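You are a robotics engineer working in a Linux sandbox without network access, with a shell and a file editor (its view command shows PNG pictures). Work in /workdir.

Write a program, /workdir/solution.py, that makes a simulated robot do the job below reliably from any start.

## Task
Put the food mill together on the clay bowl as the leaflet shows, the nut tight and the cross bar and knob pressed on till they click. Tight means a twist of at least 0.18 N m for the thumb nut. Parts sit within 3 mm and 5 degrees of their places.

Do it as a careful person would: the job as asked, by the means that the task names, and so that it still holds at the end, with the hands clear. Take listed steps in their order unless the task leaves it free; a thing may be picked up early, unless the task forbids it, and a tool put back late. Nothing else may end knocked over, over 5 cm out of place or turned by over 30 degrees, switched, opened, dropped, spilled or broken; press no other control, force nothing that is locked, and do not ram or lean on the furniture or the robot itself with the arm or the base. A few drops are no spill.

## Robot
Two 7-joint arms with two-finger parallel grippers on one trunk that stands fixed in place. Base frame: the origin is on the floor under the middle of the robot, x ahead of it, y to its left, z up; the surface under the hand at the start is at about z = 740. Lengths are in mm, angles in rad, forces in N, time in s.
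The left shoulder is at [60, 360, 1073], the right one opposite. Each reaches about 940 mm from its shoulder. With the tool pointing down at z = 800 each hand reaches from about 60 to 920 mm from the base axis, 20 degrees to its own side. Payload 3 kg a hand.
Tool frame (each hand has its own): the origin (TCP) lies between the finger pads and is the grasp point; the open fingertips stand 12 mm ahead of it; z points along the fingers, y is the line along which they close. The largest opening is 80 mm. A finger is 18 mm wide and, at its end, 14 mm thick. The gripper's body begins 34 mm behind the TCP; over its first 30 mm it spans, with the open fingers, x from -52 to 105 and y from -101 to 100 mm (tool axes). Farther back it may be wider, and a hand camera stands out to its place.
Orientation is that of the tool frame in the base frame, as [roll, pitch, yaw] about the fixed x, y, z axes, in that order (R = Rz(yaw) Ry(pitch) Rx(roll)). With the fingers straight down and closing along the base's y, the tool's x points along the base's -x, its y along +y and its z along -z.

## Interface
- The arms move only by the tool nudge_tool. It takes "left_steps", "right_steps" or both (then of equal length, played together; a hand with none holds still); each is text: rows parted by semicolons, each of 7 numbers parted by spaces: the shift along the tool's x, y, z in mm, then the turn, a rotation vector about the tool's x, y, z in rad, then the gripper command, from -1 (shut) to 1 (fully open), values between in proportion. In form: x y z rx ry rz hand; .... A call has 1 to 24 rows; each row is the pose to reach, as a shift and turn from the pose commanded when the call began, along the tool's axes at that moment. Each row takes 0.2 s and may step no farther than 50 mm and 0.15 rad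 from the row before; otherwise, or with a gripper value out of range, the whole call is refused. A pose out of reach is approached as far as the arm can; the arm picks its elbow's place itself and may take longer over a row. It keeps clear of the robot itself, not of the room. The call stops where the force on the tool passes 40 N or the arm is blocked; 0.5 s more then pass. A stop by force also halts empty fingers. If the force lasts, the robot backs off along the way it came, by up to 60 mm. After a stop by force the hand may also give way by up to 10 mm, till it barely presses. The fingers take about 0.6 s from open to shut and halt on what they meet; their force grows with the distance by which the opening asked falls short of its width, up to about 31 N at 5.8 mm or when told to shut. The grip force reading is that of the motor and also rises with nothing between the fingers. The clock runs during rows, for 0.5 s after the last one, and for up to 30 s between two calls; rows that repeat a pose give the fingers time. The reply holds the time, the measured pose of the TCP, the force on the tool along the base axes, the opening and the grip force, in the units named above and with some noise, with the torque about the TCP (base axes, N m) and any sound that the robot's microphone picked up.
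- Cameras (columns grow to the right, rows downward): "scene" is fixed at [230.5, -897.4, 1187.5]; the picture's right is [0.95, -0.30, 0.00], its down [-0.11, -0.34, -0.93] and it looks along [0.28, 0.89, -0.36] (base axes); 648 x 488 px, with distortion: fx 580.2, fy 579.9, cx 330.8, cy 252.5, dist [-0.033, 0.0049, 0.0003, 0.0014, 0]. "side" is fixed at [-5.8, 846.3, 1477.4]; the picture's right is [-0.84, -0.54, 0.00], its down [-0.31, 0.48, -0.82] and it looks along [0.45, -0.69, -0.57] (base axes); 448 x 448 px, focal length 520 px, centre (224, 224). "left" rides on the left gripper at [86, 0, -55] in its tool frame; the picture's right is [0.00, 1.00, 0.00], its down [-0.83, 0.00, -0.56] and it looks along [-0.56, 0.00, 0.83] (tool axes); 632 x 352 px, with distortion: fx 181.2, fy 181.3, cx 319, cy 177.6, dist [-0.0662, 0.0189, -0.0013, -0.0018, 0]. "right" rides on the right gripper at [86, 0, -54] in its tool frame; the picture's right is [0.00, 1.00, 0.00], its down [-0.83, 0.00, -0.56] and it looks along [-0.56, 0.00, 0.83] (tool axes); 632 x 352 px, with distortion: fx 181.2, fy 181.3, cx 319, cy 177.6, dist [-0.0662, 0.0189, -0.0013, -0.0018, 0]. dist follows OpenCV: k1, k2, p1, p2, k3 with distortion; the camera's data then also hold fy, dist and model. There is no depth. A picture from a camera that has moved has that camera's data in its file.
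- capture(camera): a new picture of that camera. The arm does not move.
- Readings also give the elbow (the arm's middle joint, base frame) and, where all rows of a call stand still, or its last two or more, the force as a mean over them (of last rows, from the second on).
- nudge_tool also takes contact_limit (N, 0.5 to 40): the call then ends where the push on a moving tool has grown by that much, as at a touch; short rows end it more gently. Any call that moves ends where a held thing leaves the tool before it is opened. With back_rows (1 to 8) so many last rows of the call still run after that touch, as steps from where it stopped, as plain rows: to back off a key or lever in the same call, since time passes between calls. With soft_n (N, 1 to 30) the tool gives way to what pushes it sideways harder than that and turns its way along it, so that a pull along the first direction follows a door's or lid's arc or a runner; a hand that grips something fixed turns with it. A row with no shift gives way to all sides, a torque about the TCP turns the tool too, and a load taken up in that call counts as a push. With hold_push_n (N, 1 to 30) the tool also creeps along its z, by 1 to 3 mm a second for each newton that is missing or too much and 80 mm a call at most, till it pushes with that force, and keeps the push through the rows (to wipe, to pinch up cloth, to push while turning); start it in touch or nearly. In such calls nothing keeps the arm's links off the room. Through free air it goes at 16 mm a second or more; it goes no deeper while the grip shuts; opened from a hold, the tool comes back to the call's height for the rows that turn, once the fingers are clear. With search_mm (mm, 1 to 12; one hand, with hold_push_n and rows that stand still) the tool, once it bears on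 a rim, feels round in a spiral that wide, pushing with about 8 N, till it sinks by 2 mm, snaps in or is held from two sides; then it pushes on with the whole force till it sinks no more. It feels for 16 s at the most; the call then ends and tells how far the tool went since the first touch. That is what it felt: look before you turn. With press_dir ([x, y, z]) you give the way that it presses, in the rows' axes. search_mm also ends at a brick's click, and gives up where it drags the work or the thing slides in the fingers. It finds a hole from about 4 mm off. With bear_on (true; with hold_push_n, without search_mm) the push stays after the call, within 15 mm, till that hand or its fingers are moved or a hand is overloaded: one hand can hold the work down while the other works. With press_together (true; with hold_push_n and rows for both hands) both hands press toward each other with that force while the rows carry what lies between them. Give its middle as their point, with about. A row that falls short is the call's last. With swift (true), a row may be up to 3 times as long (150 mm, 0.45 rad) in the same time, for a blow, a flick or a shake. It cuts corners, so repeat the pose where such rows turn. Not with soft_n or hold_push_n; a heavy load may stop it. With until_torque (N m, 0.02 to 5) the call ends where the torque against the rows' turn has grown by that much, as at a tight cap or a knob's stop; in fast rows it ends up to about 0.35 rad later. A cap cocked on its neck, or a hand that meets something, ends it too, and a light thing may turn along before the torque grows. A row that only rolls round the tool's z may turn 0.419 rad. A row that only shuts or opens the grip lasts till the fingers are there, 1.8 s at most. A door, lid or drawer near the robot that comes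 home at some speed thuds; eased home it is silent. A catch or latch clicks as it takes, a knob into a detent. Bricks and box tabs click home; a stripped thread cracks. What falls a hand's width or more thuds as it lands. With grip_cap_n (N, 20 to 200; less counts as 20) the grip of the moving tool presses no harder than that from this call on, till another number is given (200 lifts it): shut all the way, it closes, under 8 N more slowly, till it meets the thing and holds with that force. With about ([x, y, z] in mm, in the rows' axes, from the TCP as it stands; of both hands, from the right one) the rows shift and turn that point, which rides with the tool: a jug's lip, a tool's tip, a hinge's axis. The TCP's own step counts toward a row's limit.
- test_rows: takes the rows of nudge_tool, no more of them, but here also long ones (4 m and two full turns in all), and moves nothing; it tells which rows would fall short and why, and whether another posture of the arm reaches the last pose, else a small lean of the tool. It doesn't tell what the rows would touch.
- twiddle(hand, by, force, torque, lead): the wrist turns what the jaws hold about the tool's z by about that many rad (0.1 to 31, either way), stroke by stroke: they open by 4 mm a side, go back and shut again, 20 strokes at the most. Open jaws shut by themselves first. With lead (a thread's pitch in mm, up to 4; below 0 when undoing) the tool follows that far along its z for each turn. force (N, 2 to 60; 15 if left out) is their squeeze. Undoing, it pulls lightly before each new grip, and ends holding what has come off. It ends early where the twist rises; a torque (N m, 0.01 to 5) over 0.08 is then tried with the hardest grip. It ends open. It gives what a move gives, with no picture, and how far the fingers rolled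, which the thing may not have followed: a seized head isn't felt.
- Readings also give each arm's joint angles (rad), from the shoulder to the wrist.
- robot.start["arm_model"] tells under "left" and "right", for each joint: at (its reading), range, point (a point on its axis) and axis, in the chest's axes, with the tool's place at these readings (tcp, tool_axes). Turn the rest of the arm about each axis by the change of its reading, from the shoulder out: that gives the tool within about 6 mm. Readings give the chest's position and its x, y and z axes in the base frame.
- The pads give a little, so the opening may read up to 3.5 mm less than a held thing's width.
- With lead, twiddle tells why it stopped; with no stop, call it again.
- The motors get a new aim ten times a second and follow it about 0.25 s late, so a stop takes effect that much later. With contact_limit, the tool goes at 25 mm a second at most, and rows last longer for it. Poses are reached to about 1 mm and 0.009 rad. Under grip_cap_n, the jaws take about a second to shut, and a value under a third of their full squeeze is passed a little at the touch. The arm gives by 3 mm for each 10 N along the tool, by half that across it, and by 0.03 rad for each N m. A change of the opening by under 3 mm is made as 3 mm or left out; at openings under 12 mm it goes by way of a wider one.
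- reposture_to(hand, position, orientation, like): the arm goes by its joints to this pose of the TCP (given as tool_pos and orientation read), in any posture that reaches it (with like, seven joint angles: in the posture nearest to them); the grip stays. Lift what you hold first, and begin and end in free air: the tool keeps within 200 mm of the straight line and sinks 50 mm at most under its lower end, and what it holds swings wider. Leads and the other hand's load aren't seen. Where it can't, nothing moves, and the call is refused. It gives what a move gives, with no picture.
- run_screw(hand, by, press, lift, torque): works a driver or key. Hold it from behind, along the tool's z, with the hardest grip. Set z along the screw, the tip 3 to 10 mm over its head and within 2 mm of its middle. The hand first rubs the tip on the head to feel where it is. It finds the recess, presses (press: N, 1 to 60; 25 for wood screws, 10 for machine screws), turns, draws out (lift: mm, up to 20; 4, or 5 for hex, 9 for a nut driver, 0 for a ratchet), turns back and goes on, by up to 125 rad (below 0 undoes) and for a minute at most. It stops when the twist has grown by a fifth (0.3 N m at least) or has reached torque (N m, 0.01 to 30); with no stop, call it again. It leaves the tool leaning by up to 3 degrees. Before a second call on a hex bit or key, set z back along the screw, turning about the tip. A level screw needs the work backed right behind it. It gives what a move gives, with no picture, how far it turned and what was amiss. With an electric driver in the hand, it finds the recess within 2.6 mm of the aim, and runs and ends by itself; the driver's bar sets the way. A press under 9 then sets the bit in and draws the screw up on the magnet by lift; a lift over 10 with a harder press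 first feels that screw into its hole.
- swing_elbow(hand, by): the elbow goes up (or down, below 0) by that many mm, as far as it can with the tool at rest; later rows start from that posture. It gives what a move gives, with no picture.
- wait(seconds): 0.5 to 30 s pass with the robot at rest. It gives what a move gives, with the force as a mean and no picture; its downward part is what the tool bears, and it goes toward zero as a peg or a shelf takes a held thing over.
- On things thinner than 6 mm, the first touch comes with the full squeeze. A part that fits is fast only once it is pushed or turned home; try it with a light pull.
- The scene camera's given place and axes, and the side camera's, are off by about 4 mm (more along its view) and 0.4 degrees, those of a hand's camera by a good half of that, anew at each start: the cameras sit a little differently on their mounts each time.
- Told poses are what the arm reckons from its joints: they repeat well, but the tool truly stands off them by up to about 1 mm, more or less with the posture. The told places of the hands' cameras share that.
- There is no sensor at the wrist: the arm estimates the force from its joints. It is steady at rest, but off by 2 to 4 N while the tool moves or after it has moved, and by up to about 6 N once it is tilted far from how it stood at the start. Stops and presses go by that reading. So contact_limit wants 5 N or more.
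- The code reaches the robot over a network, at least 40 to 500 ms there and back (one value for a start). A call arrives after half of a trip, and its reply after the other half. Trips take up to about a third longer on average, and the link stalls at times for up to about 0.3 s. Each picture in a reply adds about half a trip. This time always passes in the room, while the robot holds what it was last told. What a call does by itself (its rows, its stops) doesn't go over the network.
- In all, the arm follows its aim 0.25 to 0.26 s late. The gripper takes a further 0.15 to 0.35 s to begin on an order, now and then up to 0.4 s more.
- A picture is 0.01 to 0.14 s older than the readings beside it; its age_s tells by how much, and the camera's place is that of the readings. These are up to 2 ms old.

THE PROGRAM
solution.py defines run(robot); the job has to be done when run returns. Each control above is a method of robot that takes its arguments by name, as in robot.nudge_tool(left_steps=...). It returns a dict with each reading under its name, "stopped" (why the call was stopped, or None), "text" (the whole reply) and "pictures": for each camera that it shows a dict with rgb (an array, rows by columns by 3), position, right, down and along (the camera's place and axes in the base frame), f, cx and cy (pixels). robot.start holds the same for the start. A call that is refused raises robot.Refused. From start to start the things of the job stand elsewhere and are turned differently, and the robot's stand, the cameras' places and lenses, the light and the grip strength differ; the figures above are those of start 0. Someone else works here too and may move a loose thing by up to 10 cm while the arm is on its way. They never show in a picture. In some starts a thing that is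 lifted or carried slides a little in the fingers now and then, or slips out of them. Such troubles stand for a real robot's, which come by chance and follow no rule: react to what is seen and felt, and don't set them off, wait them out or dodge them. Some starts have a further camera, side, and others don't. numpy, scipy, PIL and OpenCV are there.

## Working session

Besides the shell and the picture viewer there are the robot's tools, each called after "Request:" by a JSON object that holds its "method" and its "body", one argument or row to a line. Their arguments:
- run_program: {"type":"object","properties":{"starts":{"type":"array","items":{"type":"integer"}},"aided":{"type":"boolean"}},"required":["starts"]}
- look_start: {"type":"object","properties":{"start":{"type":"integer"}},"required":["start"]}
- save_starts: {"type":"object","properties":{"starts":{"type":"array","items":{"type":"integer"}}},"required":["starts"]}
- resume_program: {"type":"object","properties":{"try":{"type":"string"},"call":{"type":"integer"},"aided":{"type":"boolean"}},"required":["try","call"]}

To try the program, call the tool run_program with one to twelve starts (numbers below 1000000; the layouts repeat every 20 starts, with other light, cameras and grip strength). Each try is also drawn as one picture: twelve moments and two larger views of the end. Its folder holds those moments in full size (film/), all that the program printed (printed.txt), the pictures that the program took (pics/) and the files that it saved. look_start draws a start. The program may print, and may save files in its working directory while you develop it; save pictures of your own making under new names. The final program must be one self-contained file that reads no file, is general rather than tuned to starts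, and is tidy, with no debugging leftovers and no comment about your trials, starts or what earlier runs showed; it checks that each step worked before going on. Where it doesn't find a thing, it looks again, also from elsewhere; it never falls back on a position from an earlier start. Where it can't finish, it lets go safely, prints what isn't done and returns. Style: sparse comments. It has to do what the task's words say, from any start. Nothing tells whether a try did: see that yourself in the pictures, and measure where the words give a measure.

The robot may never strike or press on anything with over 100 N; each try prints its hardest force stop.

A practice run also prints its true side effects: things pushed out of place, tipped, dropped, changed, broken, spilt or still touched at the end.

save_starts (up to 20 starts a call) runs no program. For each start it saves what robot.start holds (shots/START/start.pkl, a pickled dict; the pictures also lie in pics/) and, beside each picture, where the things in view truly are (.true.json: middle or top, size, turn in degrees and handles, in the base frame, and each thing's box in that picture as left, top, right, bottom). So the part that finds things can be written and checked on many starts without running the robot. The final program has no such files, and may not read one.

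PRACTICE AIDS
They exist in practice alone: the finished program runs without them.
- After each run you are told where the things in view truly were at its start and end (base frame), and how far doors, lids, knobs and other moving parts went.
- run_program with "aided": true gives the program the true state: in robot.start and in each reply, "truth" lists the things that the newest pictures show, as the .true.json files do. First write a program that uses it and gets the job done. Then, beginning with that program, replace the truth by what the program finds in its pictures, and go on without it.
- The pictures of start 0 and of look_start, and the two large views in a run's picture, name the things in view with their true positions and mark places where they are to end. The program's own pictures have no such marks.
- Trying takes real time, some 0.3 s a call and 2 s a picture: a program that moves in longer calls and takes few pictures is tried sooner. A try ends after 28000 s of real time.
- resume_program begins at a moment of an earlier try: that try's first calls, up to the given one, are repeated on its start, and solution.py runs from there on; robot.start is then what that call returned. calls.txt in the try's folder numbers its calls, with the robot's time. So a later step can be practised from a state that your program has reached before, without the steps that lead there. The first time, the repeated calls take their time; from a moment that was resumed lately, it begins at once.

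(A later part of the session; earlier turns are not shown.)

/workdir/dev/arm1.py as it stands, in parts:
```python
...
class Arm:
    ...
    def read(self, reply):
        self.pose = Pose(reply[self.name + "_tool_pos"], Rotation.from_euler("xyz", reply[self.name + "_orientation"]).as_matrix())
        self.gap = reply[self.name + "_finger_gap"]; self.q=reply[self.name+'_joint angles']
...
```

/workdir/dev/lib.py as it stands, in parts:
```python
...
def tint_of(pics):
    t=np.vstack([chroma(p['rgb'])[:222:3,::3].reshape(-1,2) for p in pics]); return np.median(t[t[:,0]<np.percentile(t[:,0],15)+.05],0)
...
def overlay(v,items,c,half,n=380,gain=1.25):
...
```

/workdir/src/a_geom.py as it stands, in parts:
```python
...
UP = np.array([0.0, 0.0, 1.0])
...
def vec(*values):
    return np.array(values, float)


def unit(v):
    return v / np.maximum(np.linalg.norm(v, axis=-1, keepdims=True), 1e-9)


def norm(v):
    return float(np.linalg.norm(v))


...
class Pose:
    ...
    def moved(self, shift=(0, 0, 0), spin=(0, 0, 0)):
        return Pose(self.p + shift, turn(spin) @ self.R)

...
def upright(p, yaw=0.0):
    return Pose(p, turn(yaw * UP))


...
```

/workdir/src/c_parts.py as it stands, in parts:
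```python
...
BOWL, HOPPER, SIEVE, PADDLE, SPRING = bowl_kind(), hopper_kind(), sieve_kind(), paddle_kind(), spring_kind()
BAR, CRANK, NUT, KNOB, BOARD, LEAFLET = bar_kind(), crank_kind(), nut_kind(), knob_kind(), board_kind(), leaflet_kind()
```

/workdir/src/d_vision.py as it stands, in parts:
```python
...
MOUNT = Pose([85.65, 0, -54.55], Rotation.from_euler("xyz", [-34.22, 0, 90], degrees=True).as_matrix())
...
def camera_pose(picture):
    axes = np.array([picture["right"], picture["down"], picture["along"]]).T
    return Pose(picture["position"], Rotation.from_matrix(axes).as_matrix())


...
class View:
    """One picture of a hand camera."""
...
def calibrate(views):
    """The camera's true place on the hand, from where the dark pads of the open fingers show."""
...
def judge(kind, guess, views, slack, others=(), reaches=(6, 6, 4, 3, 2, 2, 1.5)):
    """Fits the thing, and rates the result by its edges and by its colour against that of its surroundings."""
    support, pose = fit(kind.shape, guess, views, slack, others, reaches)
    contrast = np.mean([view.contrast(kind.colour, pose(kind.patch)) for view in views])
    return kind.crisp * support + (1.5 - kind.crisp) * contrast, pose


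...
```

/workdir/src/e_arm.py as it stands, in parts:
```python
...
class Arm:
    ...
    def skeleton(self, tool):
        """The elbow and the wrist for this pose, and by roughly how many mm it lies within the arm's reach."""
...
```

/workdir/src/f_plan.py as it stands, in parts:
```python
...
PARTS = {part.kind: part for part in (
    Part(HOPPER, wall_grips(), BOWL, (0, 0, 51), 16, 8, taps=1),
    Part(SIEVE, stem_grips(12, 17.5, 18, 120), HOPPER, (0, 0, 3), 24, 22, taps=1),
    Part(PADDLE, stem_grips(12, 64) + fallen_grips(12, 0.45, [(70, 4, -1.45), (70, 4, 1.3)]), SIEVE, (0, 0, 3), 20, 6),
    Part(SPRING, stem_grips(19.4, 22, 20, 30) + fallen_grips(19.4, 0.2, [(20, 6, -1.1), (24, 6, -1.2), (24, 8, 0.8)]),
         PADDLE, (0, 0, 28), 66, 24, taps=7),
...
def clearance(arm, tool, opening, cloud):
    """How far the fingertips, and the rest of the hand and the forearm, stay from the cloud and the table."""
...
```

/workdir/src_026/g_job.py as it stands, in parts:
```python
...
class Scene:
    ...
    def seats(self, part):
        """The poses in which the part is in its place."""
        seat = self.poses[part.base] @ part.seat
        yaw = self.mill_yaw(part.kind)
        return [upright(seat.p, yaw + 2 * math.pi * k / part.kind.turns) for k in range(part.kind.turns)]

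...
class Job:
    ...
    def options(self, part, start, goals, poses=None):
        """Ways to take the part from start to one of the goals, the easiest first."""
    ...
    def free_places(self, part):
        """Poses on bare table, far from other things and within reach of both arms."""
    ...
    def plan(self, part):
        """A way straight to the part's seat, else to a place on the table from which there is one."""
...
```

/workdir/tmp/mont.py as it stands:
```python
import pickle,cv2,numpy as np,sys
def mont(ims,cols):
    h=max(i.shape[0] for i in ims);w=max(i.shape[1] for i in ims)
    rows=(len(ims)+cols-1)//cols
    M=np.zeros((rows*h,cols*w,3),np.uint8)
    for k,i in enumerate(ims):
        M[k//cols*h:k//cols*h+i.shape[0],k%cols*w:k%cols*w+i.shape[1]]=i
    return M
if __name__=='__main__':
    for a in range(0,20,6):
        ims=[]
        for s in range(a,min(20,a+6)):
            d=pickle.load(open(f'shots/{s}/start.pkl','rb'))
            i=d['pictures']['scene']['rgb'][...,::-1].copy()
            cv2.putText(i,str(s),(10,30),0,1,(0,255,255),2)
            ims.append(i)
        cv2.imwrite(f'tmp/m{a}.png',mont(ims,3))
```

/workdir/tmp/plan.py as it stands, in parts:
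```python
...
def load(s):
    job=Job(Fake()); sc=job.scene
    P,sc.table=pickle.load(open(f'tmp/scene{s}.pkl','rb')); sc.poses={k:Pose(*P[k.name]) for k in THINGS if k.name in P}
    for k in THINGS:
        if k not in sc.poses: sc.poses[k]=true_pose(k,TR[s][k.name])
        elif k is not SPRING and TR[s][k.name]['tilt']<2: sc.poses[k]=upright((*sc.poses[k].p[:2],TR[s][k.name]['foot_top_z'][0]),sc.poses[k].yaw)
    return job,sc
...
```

View /workdir/tmp/a.png

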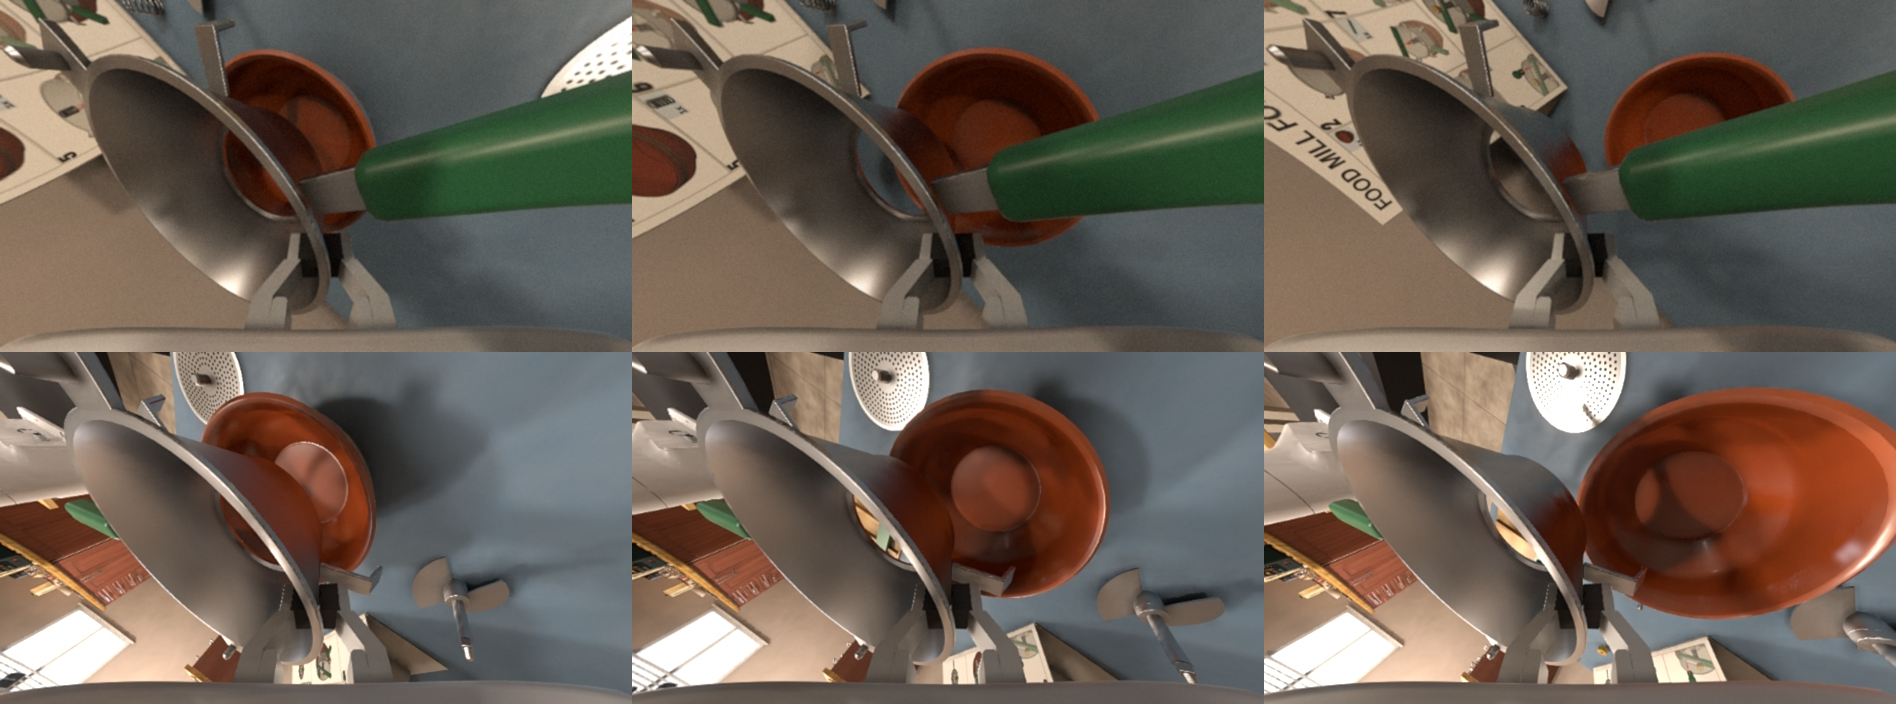

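```bash
cd /workdir && grep -v '^      \.' runs/030_start1/log.txt | grep -v ' mill hopper' | grep -v ' options ' | grep -v ' seat '| tail -n +12 | awk '!/ stroke / || NR%1==0' | cut -c1-170 | grep -v 'stroke \([0-9]\|1[0-9]\) '; grep ' stroke ' runs/030_start26/log.txt | tail -9; grep -n -B3 -A22 'grasp crank' runs/030_start26/log.txt | head -12 | cut -c1-200; sed -n 240,252p runs/030_start26/calls.txt | cut -c1-100
```

```text
  43.5 #21 yaws [[8.70 105] [9.10 90] [9.80 75] [10.70 300]] 
  85.6 #29 search hopper 1.03 (615.2 449.8 741.0 y-147.7 t0.2,0.1)  TRUE(615.5 450.0 740 y-148 t0)
  87.3 #30 grasp hopper (657.1 383.8 798.0 y32.3 t12.2,-19.0)  TRUE(615.5 450.0 740 y-148 t0)
 105.2 #40 hold hopper (-0.8 49.4 82.8 y180.0 t0.0,-22.6) [0.20 (-0.9 48.8 83.5 y-179.6 t-1.1,-24.2)] [0.66 (-2.9 47.6 91.4 y176.1 t-2.8,-23.5)] 
 105.2 #40 search bowl 1.08 (523.5 185.2 740.6 y0.0 t0.2,-0.2)  TRUE(524.0 185.0 740 y-94 t0)
 115.9 #45 down hopper [0.00 0.00 0.00] 0.55  TRUE(649.6 218.9 832 y108 t3)
 123.8 #51 inspect hopper 0.70 1.46 (523.6 185.0 791.6 y105.0 t0.0,0.0) (523.3 184.6 791.8 y105.0 t0.2,-0.1)  TRUE(522.9 184.0 791 y105 t0)
 144.8 #61 search sieve 1.06 (329.0 330.6 741.6 y0.0 t0.4,-0.1)  TRUE(330.0 330.0 740 y-91 t0)
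 148.6 #64 grasp sieve (329.1 330.5 759.1 y-0.1 t0.4,-0.1)  TRUE(330.0 330.0 740 y-91 t0)
 155.9 #68 TROUBLE the sieve slipped out of the fingers 
 155.9 #68 SLIP sieve (328.1 330.4 821.6 y-0.0 t0.5,0.0)  TRUE(330.0 330.0 740 y-91 t0)
 165.6 #75 search sieve 0.98 (327.6 329.1 742.4 y-0.0 t0.2,-0.1)  TRUE(330.0 329.0 740 y-92 t0)
 173.1 #82 search sieve 1.06 (328.7 329.6 741.7 y0.1 t0.6,-0.1)  TRUE(330.0 329.0 740 y-92 t0)
 174.7 #83 grasp sieve (328.9 329.5 759.2 y30.0 t0.6,-0.1)  TRUE(330.0 329.0 740 y-92 t0)
 191.4 #93 hold sieve (0.5 0.0 17.5 y30.0 t0.2,-0.0) [0.23 (0.4 -0.3 18.4 y30.1 t-1.7,-0.8)] [0.55 (0.2 0.0 22.1 y30.0 t-0.4,0.3)] 
 199.4 #98 down sieve [0.00 0.00 0.00] 17.75  TRUE(523.0 186.0 884 y8 t1)
 205.1 #104 inspect sieve 0.55 0.51 (522.7 184.1 795.9 y104.2 t0.0,0.0) (523.3 183.2 796.0 y104.2 t0.9,-0.9)  TRUE(524.0 184.0 794 y7 t0)
 225.7 #113 search paddle 0.90 (551.3 -15.4 740.0 y106.8 t0.1,-0.1)  TRUE(551.0 -16.0 740 y107 t0)
 229.9 #116 grasp paddle (551.4 -15.6 804.0 y-118.2 t0.1,-0.1)  TRUE(551.0 -16.0 740 y107 t0)
 237.4 #120 TROUBLE the paddle slipped out of the fingers 
 237.4 #120 SLIP paddle (550.3 -3.4 843.4 y106.9 t0.0,0.1)  TRUE(551.0 -16.0 740 y107 t0)
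 249.5 #128 search paddle 0.90 (554.8 -3.2 740.5 y122.8 t0.1,0.0)  TRUE(556.0 -3.0 740 y123 t0)
 256.3 #135 search paddle 0.93 (555.0 -3.3 740.6 y122.8 t0.1,-0.1)  TRUE(556.0 -3.0 740 y123 t0)
 260.6 #138 grasp paddle (555.2 -3.5 804.6 y-27.2 t0.1,-0.1)  TRUE(556.0 -3.0 740 y123 t0)
 274.1 #147 hold paddle (-0.1 0.0 63.7 y-150.0 t0.2,-0.0) [0.64 (-0.4 -0.1 64.0 y-149.1 t0.4,-0.1)] [0.64 (-0.3 -0.0 64.0 y-149.1 t0.4,-0.0)] 
 284.1 #152 down paddle [0.00 0.00 0.00] -0.26  TRUE(524.0 182.0 891 y103 t0)
 292.5 #160 inspect paddle 0.60 0.60 (523.6 183.7 798.1 y105.1 t0.0,0.0) (522.0 184.2 797.7 y105.1 t0.2,-0.1)  TRUE(522.0 184.0 797 y105 t0)
 311.2 #169 search spring 0.83 (333.6 148.1 740.0 y-0.0 t0.0,0.0)  TRUE(335.0 148.0 740 y-89 t0)
 315.3 #172 grasp spring (334.5 149.0 762.0 y30.0 t0.0,0.0)  TRUE(335.0 148.0 740 y-89 t0)
 333.5 #182 refine paddle 0.53 (522.1 184.4 798.9 y104.3 t0.0,-0.0)  TRUE(522.0 184.0 797 y105 t0)
 344.2 #187 down spring [0.00 0.00 0.00] 20.38  TRUE(523.0 184.0 910 y47 t0)
 349.9 #193 inspect spring 0.41 0.74 (522.4 184.2 827.1 y134.4 t0.0,0.0) (522.3 184.4 829.4 y134.3 t-0.3,0.8)  TRUE(523.0 184.0 825 y46 t0)
 370.5 #203 search bar 1.07 (414.5 -84.5 755.0 y82.8 t-0.2,-0.0)  TRUE(415.0 -85.0 755 y-97 t0)
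 374.4 #206 grasp bar (414.4 -84.5 763.5 y-97.2 t-0.2,-0.0)  TRUE(415.0 -85.0 755 y-97 t0)
 379.7 #209 TROUBLE the bar slipped out of the fingers 
 379.7 #209 SLIP bar (414.3 -84.5 775.0 y82.8 t-0.3,0.3)  TRUE(415.0 -85.0 755 y-97 t0)
 390.4 #216 search bar 1.17 (413.5 -84.3 755.6 y82.6 t-0.1,0.1)  TRUE(414.0 -84.0 755 y-97 t0)
 407.2 #225 search bar 1.05 (413.9 -85.3 755.5 y82.2 t-0.3,0.2)  TRUE(414.0 -84.0 755 y-97 t0)
 411.5 #228 grasp bar (413.8 -85.3 764.0 y82.2 t-0.3,0.2)  TRUE(414.0 -84.0 755 y-97 t0)
 426.2 #237 hold bar (-0.1 0.0 8.3 y0.0 t0.0,-0.0) [0.67 (-0.5 -0.1 8.3 y-0.1 t-0.0,0.1)] [0.69 (-0.8 -0.0 8.4 y-0.1 t-0.0,1.5)] 
 426.2 #237 refine paddle 0.54 (521.3 183.9 799.0 y104.3 t0.2,-0.0)  TRUE(522.0 184.0 797 y105 t0)
 434.5 #241 down bar [0.00 0.00 0.00] 9.27  TRUE(523.0 186.0 910 y-75 t0)
 437.9 #243 down bar [1.20 0.00 0.00] 0.67  TRUE(523.0 186.0 910 y-75 t0)
 440.4 #244 press 14  (523.0 184.2 872.0 y103.9 t-0.5,-0.2) 
 443.1 #245 press 18  (523.1 184.3 872.0 y103.9 t-0.5,-0.2) 
 446.1 #246 press 22 heard: snap (523.1 183.9 870.8 y103.9 t-0.5,-0.2) 
 452.4 #252 inspect bar 0.54 1.41 (521.7 184.8 862.9 y104.0 t0.0,0.0) (522.4 184.6 862.4 y104.1 t-0.9,-0.5)  TRUE(523.0 185.0 861 y-76 t0)
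 467.1 #260 search crank 0.95 (268.8 226.3 742.5 y-26.2 t0.7,-1.2)  TRUE(270.7 224.8 740 y-26 t0)
 471.3 #263 grasp crank (292.3 214.5 755.5 y-26.2 t0.7,-1.2)  TRUE(270.7 224.8 740 y-26 t0)
 489.5 #273 hold crank (25.8 0.0 12.9 y0.0 t-0.0,-0.0) [0.66 (25.5 0.0 12.7 y0.2 t0.3,-0.3)] [0.67 (25.8 -0.1 12.4 y0.3 t0.4,-1.2)] 
 489.5 #273 refine paddle 0.50 (521.2 184.2 798.8 y104.5 t0.3,-0.1)  TRUE(523.0 184.0 797 y105 t0)
 495.8 #276 down crank [0.00 0.00 0.00] 8.15  TRUE(521.2 186.3 907 y104 t1)
 499.2 #278 down crank [1.20 0.00 0.00] 1.05  TRUE(521.2 186.3 907 y104 t1)
 505.6 #284 inspect crank 0.54 0.83 (521.2 184.1 872.4 y104.6 t0.0,0.0) (521.4 185.2 873.5 y104.7 t-0.1,0.9)  TRUE(522.7 186.4 869 y105 t1)
 521.0 #292 search nut 0.90 (636.7 -146.4 740.9 y0.0 t-0.3,-0.1)  TRUE(638.0 -147.0 740 y99 t0)
 524.9 #295 grasp nut (636.6 -146.5 754.9 y0.0 t-0.3,-0.1)  TRUE(638.0 -147.0 740 y99 t0)
 541.8 #305 hold nut (0.1 0.0 13.8 y0.0 t0.1,-0.0) [0.64 (-0.2 -0.1 13.5 y0.0 t1.2,0.2)] [0.67 (-2.6 0.0 14.9 y0.0 t0.3,0.5)] 
 541.8 #305 refine paddle 0.53 (521.3 185.0 798.9 y105.2 t0.5,0.0)  TRUE(523.0 185.0 797 y105 t0)
 549.5 #310 down nut [0.00 0.00 0.00] 0.01  TRUE(523.0 186.0 914 y-157 t1)
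 555.0 #316 inspect nut 0.57 1.44 (521.7 185.0 886.7 y104.0 t0.0,0.0) (522.1 185.2 886.7 y104.0 t0.5,-0.4)  TRUE(523.0 186.0 885 y-156 t0)
 772.0 #455 stroke 20 [0.03 -0.01] 7.00 
 782.8 #462 stroke 21 [-0.06 -0.02] 7.00 
 792.5 #469 stroke 22 [-0.03 -0.01] 7.00 
 802.4 #476 stroke 23 [0.04 0.04] 7.00 
 811.4 #483 stroke 24 [-0.04 -0.09] 7.00 
 820.4 #490 stroke 25 [-0.02 -0.02] 7.00 
 830.1 #496 stroke 26 [0.19] 7.00 
 842.9 #508 stroke 27 [0.10 0.10 0.09 0.14 0.14 0.16 -0.02 0.10] 13.10 
 849.3 #513 stroke 28 [0.23 0.25] 13.10 
 855.9 #519 stroke 29 [-0.01 0.19 0.24] 13.10 
 861.0 #523 stroke 30 [0.29] 13.10 
 889.1 #535 inspect nut 0.74 1.59 (519.6 185.9 880.3 y104.8 t0.0,0.0) (519.3 186.2 879.3 y104.8 t-0.8,0.3)  TRUE(520.0 187.0 879 y89 t0)
 902.5 #543 search knob 1.14 (548.6 -221.8 741.1 y-0.0 t-0.2,-0.2)  TRUE(550.0 -222.0 740 y24 t0)
 905.4 #545 grasp knob (548.5 -221.9 769.1 y0.0 t-0.2,-0.2)  TRUE(550.0 -222.0 740 y24 t0)
 923.7 #555 hold knob (-0.4 0.0 28.6 y0.0 t-0.1,-0.0) [0.87 (-1.2 0.3 28.6 y0.0 t0.3,0.4)] [0.81 (-0.5 0.4 28.4 y-0.0 t1.2,1.0)] 
 923.7 #555 refine crank 0.48 (518.5 186.6 872.7 y102.6 t0.0,-0.0)  TRUE(519.6 187.2 871 y103 t0)
 932.7 #560 down knob [0.00 0.00 0.00] 1.20  TRUE(499.0 251.0 918 y144 t1)
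 935.3 #561 press 14 heard: snap (505.5 252.2 909.4 y119.0 t-0.3,-0.9) 
 941.0 #567 inspect knob 0.62 1.48 (502.9 253.2 880.6 y119.4 t0.0,0.0) (503.3 253.0 880.8 y119.4 t0.1,-0.2)  TRUE(504.0 253.0 879 y144 t0)
 947.6 #574 bowl bowl 0.25 (522.5 184.6 741.3 y0.0 t0.2,-0.2) [3.17 -1.39 -51.09]  TRUE(524.0 185.0 740 y-94 t0)
 952.5 #578 grasp bar (532.8 132.0 875.9 y103.9 t-0.0,-0.0)  TRUE(520.0 186.0 861 y-76 t0)
 966.7 #590 bowl bowl 0.26 (522.2 184.9 741.4 y0.0 t0.2,-0.3) [0.33 0.86 -51.07]  TRUE(524.0 185.0 740 y-94 t0)
 838.5 #495 stroke 22 [0.03 0.07] 7.10 
 846.5 #502 stroke 23 [0.01 -0.03] 7.10 
 854.3 #509 stroke 24 [0.04 0.01] 7.10 
 862.2 #516 stroke 25 [0.01 0.08] 7.10 
 870.0 #522 stroke 26 [0.21] 7.10 
 881.9 #534 stroke 27 [0.08 0.12 0.14 0.18 0.14 0.05 0.08 0.20] 12.90 
 890.1 #541 stroke 28 [0.18 0.22 0.23 0.26] 12.90 
 894.7 #545 stroke 29 [0.26] 12.90 
 899.0 #549 stroke 30 [0.27] 12.90 
272-      .  489.4 #251 r n3 (719.8 -150.6 785.4 y86.7 t2.0,-4.3) err 1.8 0.003 gap 24.5 F[-2.2, 0.1, 1.7]  
273-      .  490.4 #252 r n2 (719.7 -149.2 785.4 y86.3 t1.9,-4.4) err 0.5 0.006 gap 24.5 F[-1.1, 0.2, 0.0]  
274-      .  491.4 #253 r n2 (719.6 -149.1 785.4 y86.6 t1.9,-4.4) err 0.5 0.003 gap 24.5 F[-1.3, -1.6, -0.6]  
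275: 491.4 #253 grasp crank (719.0 -146.6 755.6 y86.6 t2.0,-4.3)  TRUE(656.0 -122.8 740 y-23 t0)
276-      .  493.8 #254 r n9 (719.5 -146.8 760.8 y86.6 t1.9,-4.4) err 5.2 0.003 gap 24.5 F[-1.1, 0.2, 2.9] {'contact_limit': 7} ["stopped in row 9 (right hand): the force on the tool changed by as muc
277- 493.8 #254 TROUBLE something is in the way to the crank 
278-      .  495.2 #255 r n2 (719.5 -146.8 761.1 y86.6 t1.9,-4.4) err 0.5 0.003 gap 38.4 F[-1.1, 0.5, 3.0]  
279-      .  496.7 #256 r n5 (721.0 -150.4 811.4 y86.7 t2.0,-4.4) err 0.8 0.004 gap 38.4 F[-1.8, -0.9, -0.6]  
280-      .  502.3 #257 r n24 (359.4 -539.0 1075.3 y-0.1 t9.4,-0.0) err 1.2 0.006 gap 38.4 F[-2.5, -0.3, 0.8]  
281- 502.3 #257 options crank [] 
282- 502.3 #257 relays crank [[8.70 right] [9.10 right]] 
283-      .  514.6 #259 r n12 (519.0 -482.2 865.6 y28.9 t4.9,2.0) err 0.9 0.004 gap 24.1 F[-3.1, 0.7, 0.7]  
240 471.8 s nudge_tool
241 471.9 s capture
242 472.9 s nudge_tool
243 473.0 s capture
244 482.1 s test_rows
245 484.6 s nudge_tool
246 484.6 s capture
247 485.8 s nudge_tool
248 485.8 s capture
249 487.1 s nudge_tool
250 487.2 s capture
251 489.4 s nudge_tool
252 490.4 s nudge_tool
```

```bash
cd /workdir && ls runs/030_start26/pics | sed -n '1,6p'; cat runs/030_start26/pics/049_left.json | head -c 900; echo; grep -n capture runs/030_start26/calls.txt | awk -F: '{print NR, $2}' | awk '$2>=246 && $2<=250 || $2>=576 && $2<=583'; ls runs/030_start26/pics/*.png | wc -l; cat dev/data.py
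```

```text
000_left.json
000_left.png
000_right.json
000_right.png
000_scene.json
000_scene.png
{"position": [683.0, 140.5, 946.0], "right": [0.7988, 0.4545, -0.3942], "down": [0.6016, -0.6109, 0.5147], "along": [-0.0068, -0.6482, -0.7614], "f": 181.2, "cx": 319.0, "cy": 177.6, "fy": 181.3, "dist": [-0.0662, 0.0189, -0.0013, -0.0018, 0], "model": "radial", "age_s": 0.131}
71 246 484.6 s capture
72 248 485.8 s capture
73 250 487.2 s capture
99 578 954.9 s capture
100 580 956.7 s capture
101 582 958.4 s capture
135
import pickle,glob,numpy as np
NAMES={'clay bowl':'bowl','mill hopper':'hopper','sieve disc':'sieve','mill paddle':'paddle','mill spring':'spring','cross bar':'bar','crank arm':'crank','thumb nut':'nut','crank knob':'knob','instruction leaflet':'leaflet','wide drying board':'board'}
def survey(s):
    L=pickle.load(open(glob.glob(f'/workdir/runs/0[12][019]_start{s}/log.pkl')[0],'rb'))
    T={}
    for e in L:
        for t in e.get('truth') or []: T[NAMES[t['name']]]=t
    return L,T
```

```bash
cd /workdir && cat >> dev/lib.py <<'E'
def pic_views(run):
    """views by call number, rebuilt from pics/ and log.txt"""
    import json,re,functools
    from PIL import Image
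    d=f'/workdir/runs/{run}'
    calls=[int(l.split()[0]) for l in open(d+'/calls.txt') if l.strip().endswith('capture')]
    files=[f for f in sorted(glob.glob(d+'/pics/*.png')) if not f.split('/')[-1].startswith('000')]
    rows=[(int(m[1]),m[2],vec(*map(float,m[3].split())),float(m[4])) for m in re.finditer(r'\. +[\d.]+ #(\d+) (\w) n\d+ \(([-\d. ]+) y.*? gap ([\d.]+)',open(d+'/log.txt').read())]
    E={}
    for n,f in zip(calls,files):
        cam=f.split('_')[-1][:-4]; r=[r for r in rows if r[0]<n and r[1]==cam[0]][-1]
        E[n]=dict(cam=cam,f=f,p=r[2],gap=r[3],pic=json.load(open(f[:-3]+'json')))
    def full(e): return {**e['pic'],'rgb':np.array(Image.open(e['f']).convert('RGB'))}
    cal={}
    for cam in ('left','right'):
        S=[e for e in E.values() if e['cam']==cam][:5]
        bias=np.median([(camera_pose(e['pic'])@MOUNT.inv).p-e['p'] for e in S],0); tint=tint_of([full(e) for e in S])
        mk=lambda e,m,bias=bias,tint=tint: View(full(e),(camera_pose(e['pic'])@MOUNT.inv).moved(-bias),m,e['gap'],tint)
        cal[cam]=(mk,calibrate([mk(e,MOUNT) for e in S]))
    return functools.cache(lambda n: cal[E[n]['cam']][0](E[n],cal[E[n]['cam']][1])),list(E)
def note(*a): pass
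def P(p): 
    z=p.R[:,2]; return '(%.1f %.1f %.1f y%.1f t%.1f)'%(*p.p,np.degrees(p.yaw),np.degrees(p.tilt))
def save(ims,n=3,f='tmp/a.png'):
    ims=list(ims); ims+=[0*ims[0]]*(-len(ims)%n); cv2.imwrite(f,np.vstack([np.hstack(ims[i:i+n]) for i in range(0,len(ims),n)]))
E
cat > tmp/t1.py <<'E'
exec(open('dev/lib.py').read())
V,N=pic_views('030_start26')
vs=[V(n) for n in (246,248,250)]
true=upright((655.5,-122.8,740),np.radians(-23))
for sl in (CRANK.slack,(5,5,1.5,.01,.01,.1)):
    r,p=judge(CRANK,true,vs,sl); print(r,P(p))
ims=[overlay(v,[(CRANK.shape,p)],p(CRANK.middle),70,n=500) for v in vs]
V1,N1=pic_views('030_start1')
vs=[V1(n) for n in N1 if 568<n<=574]
ims+=[overlay(v,[(BOWL.shape,upright((522.5,184.6,741.3)))],(522,184,820),130,n=500) for v in vs]
save(ims)
E
python3 tmp/t1.py
```

```text
0.79490685 (654.6 -121.1 737.6 y-20.6 t4.5)
0.78544915 (655.3 -122.6 738.4 y-21.6 t0.8)
```

View /workdir/tmp/a.png

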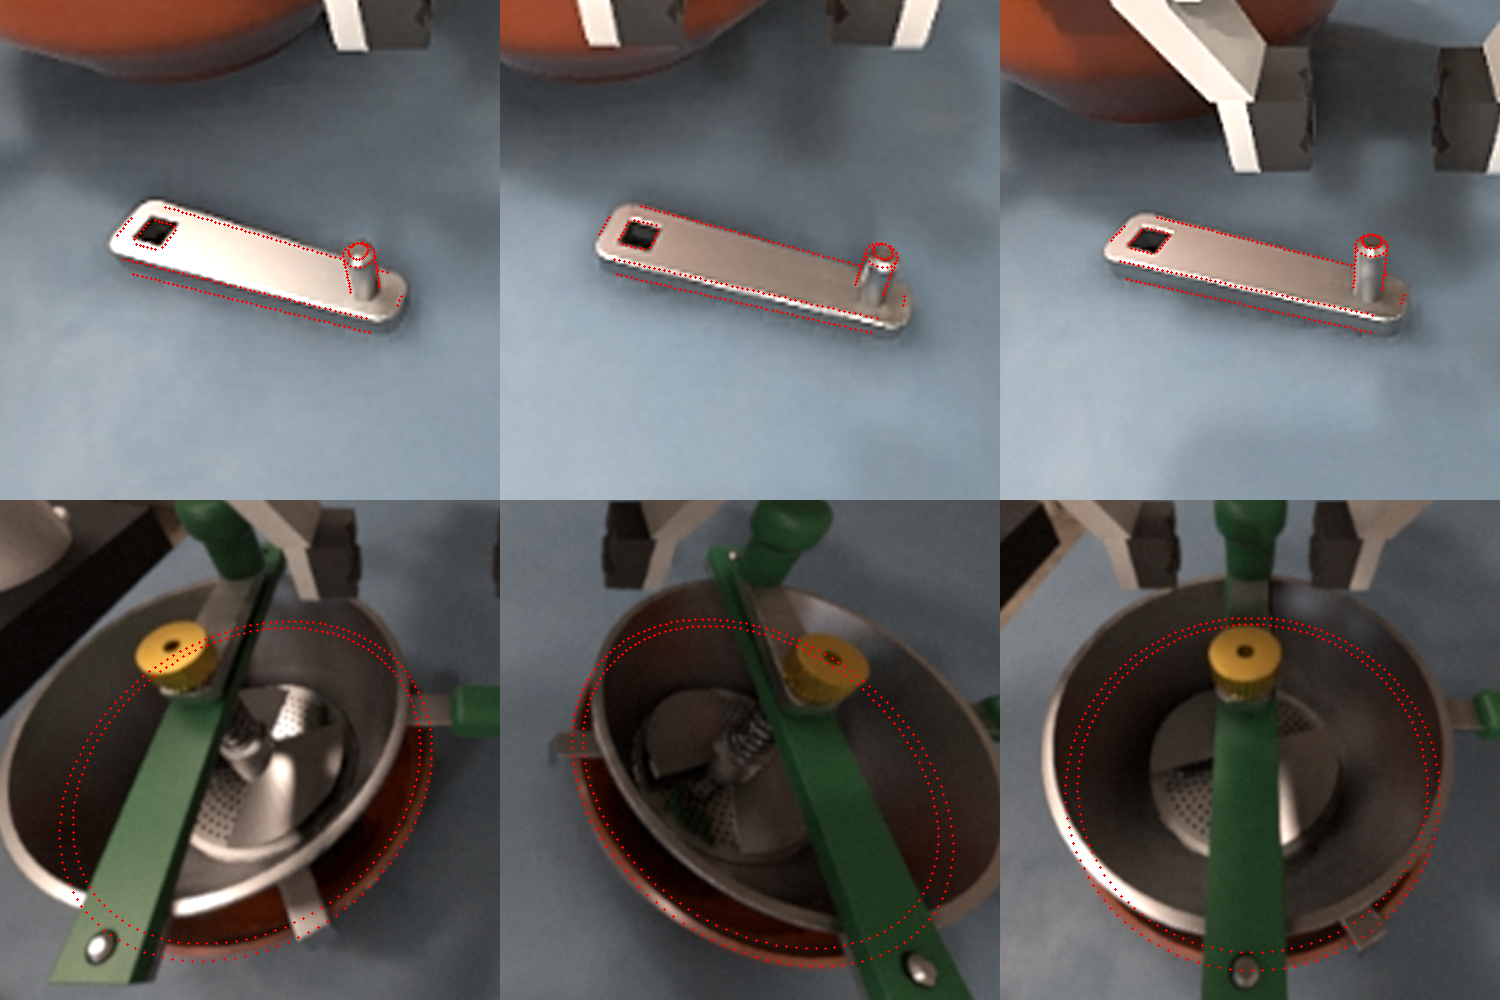

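```bash
cd /workdir && grep -E '#24[5-9] r' runs/030_start26/log.txt | cut -c1-150; cat > tmp/t1.py <<'E'
exec(open('dev/lib.py').read())
import re
for run in ('030_start26','030_start1'):
    V,N=pic_views(run)
    rows=[(int(m[1]),m[2],int(m[3]),vec(*map(float,m[4].split())),float(m[5])) for m in re.finditer(r'\. +[\d.]+ #(\d+) (\w) n(\d+) \(([-\d. ]+) y.*?err ([\d.]+)',open(f'runs/{run}/log.txt').read())]
    out=[]
    for n in N[10:70]:
        v=V(n); r=[r for r in rows if r[0]<n][-1]; out.append(f"{n}:n{r[2]}:{norm(v.tool.p-r[3]):.1f}/{r[4]}")
    print(' '.join(out))
V,N=pic_views('030_start26')
true=upright((655.5,-122.8,740),np.radians(-23))
for n in (246,248,250):
    r,p=judge(CRANK,true,[V(n)],(5,5,.01,.001,.001,.1)); print(r,P(p))
E
python3 tmp/t1.py
```

```text
      .  484.6 #245 r n9 (751.1 -159.3 845.8 y83.8 t-2.8,-6.9) err 2.6 0.007 gap 24.5 F[-2.3, 0.0, 1.0]  
      .  485.8 #247 r n2 (681.7 -150.9 844.5 y83.8 t-3.1,-7.0) err 1.7 0.009 gap 24.5 F[-0.8, -0.4, 0.4]  
      .  487.1 #249 r n2 (716.6 -155.1 805.1 y83.8 t-2.8,-6.9) err 2.0 0.007 gap 24.5 F[-0.6, -0.6, 1.7]  
27:n17:0.1/0.6 29:n2:0.4/0.8 31:n2:0.9/1.7 39:n13:0.3/1.3 41:n3:0.1/0.4 43:n3:0.3/0.4 52:n4:0.3/1.0 54:n2:0.2/1.0 57:n14:0.4/1.4 59:n2:0.5/1.9 61:n2:0.2/1.3 67:n21:0.3/0.5 69:n3:0.2/0.9 71:n2:0.3/0.4 80:n2:0.2/0.8 82:n2:0.4/0.8 87:n13:0.3/1.0 89:n9:0.2/0.7 91:n9:0.4/1.2 93:n20:0.3/2.1 95:n20:0.3/2.7 97:n13:0.4/2.9 99:n9:0.4/3.8 101:n9:0.7/3.0 103:n20:0.3/1.7 105:n20:0.3/0.9 107:n13:1.0/1.1 109:n9:0.5/0.8 111:n9:0.4/1.5 113:n20:0.3/2.2 115:n20:0.8/2.0 117:n13:0.4/1.9 119:n9:0.8/3.7 121:n9:0.3/2.7 123:n20:0.6/2.2 125:n20:0.5/0.7 130:n24:0.6/1.1 132:n2:0.2/1.4 134:n2:0.5/0.5 143:n20:0.6/1.3 145:n3:0.4/1.3 147:n2:0.3/0.9 158:n3:0.3/0.7 160:n2:0.2/1.0 164:n18:0.3/3.0 166:n2:1.4/2.2 168:n2:1.0/2.8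 176:n20:0.5/0.5 178:n3:0.5/0.4 180:n2:0.5/1.2 190:n2:0.6/0.8 192:n2:0.3/1.0 196:n20:0.4/1.0 198:n2:0.9/0.4 200:n2:0.4/0.9 207:n20:0.3/0.6 209:n3:0.3/0.4 211:n2:0.3/0.1 241:n2:0.4/2.3 243:n2:0.5/1.8
25:n16:1.3/0.2 27:n2:0.4/1.9 29:n2:0.1/0.8 36:n16:0.2/0.4 38:n3:0.2/0.6 40:n3:0.2/1.0 49:n6:0.5/1.4 51:n2:0.3/1.5 57:n21:0.7/1.4 59:n2:0.4/2.1 61:n2:0.5/1.1 71:n20:0.3/0.7 73:n5:1.4/42.5 75:n3:0.6/0.6 78:n14:0.6/0.8 80:n2:0.6/0.8 82:n2:0.7/0.7 89:n16:0.5/1.6 91:n3:0.8/1.2 93:n2:0.8/1.5 102:n2:0.5/0.9 104:n2:0.7/0.2 109:n24:0.4/2.5 111:n2:0.2/1.5 113:n2:1.6/1.7 124:n13:0.9/0.4 126:n5:1.2/0.9 128:n4:0.4/0.6 131:n4:0.3/0.9 133:n2:0.5/0.5 135:n2:0.3/0.9 143:n14:0.5/1.6 145:n3:0.7/1.0 147:n2:0.3/1.5 158:n2:0.4/0.8 160:n2:0.3/1.0 165:n15:0.4/1.4 167:n2:0.3/1.5 169:n2:0.3/1.4 178:n18:0.6/0.3 180:n3:0.4/0.8 182:n2:0.3/0.5 191:n2:0.5/0.4 193:n2:1.2/1.2 199:n16:0.2/0.4 201:n2:0.5/0.6 203:n2:0.7/1.4 212:n16:0.4/0.5 214:n5:0.3/1.2 216:n4:0.5/1.2 221:n21:0.1/1.3 223:n2:0.6/0.9 225:n2:0.1/1.0 233:n21:0.4/0.8 235:n3:0.4/1.2 237:n2:0.5/0.8 250:n2:0.6/0.4 252:n2:0.4/0.9 256:n20:0.3/1.4 258:n2:0.2/1.6
1.0742832 (656.3 -122.6 740.0 y-23.1 t0.0)
0.9838362 (655.5 -124.7 740.0 y-23.1 t0.0)
0.9707829 (655.6 -124.5 740.0 y-23.2 t0.0)
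```

```bash
cd /workdir && cat > tmp/t2.py <<'E'
__name__='x'
exec(open('tmp/plan.py').read())
job,sc=load(6)
sc.hopper_yaw=np.radians(300)
for k,part in PARTS.items():
    if k is KNOB: break
    sc.poses[k]=sc.seats(part)[0]; sc.mill=[*(sc.mill or [BOWL]),k]
z=unit(vec(.464,.874,.14)); x=unit(np.cross(UP,z)); 
sc.poses[KNOB]=start=Pose((720.7,-282.8,751.2),np.c_[x,np.cross(z,x),z])
part=PARTS[KNOB]
o=job.options(part,start,[]); print(len(o),[(round(a.cost,1),a.arm.name) for a in o[:5]])
cloud=sc.cloud(start.p)
arm=job.arms[1]
for g in part.grips:
    if g.use=='fallen':
        t=start@g.pose
        if t.R[2,2]<-.5: print(P(t),'%.2f'%t.R[2,2],'%.0f'%arm.skeleton(t)[2],np.round(clearance(arm,t,g.opening,cloud),1),np.round(clearance(arm,t,g.opening,start(KNOB.bulk)),1))
for places in job.free_places(part,start):
    print(places[0].p,len(job.options(part,start,places)))
E
python3 tmp/t2.py
```

```text
0 []
(732.9 -256.2 757.1 y-1.4 t130.6) -0.65 3 [-17.4 -39.8] [-17.4 -39.8]
(733.3 -256.5 757.5 y-25.4 t141.2) -0.78 -16 [-11.8 -16.6] [-11.8 -16.6]
(733.8 -256.8 757.7 y-63.6 t149.3) -0.86 -36 [-4.3  1.7] [-4.3  9.3]
(734.3 -257.1 757.8 y-118.0 t152.5) -0.89 -56 [ 4.5 13.4] [ 4.5 13.4]
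(734.9 -257.4 757.7 y-172.4 t149.3) -0.86 -40 [-4.3  0.1] [-4.3  9.3]
(735.4 -257.6 757.5 y149.5 t141.2) -0.78 -36 [-11.8 -16.6] [-11.8 -16.6]
(735.9 -257.8 757.1 y125.5 t130.6) -0.65 -80 [-17.4 -39.8] [-17.4 -39.8]
(733.7 -255.7 756.7 y144.2 t120.7) -0.51 34 [-18.4 -50.4] [-18.4 -50.4]
(734.0 -255.9 756.9 y120.9 t126.9) -0.60 25 [-12.9 -29.5] [-12.9 -29.5]
(734.4 -256.1 757.1 y93.0 t131.0) -0.66 9 [-5.4 -5.2] [-5.4 -5.2]
(734.7 -256.4 757.1 y62.0 t132.4) -0.67 -13 [3.4 4.8] [3.4 7.1]
(735.1 -256.6 757.1 y31.0 t131.0) -0.66 -40 [-5.4 -5.2] [-5.4 -5.2]
(735.5 -256.7 756.9 y3.2 t126.9) -0.60 -70 [-12.9 -29.5] [-12.9 -29.5]
(735.8 -256.9 756.7 y-20.2 t120.7) -0.51 -101 [-18.4 -50.4] [-18.4 -50.4]
[440. 175. 740.] 0
[440.  70. 740.] 0
[440. 280. 740.] 0
[ 615. -175.  740.] 0
[545. 245. 740.] 0
[ 720. -210.  740.] 0
```

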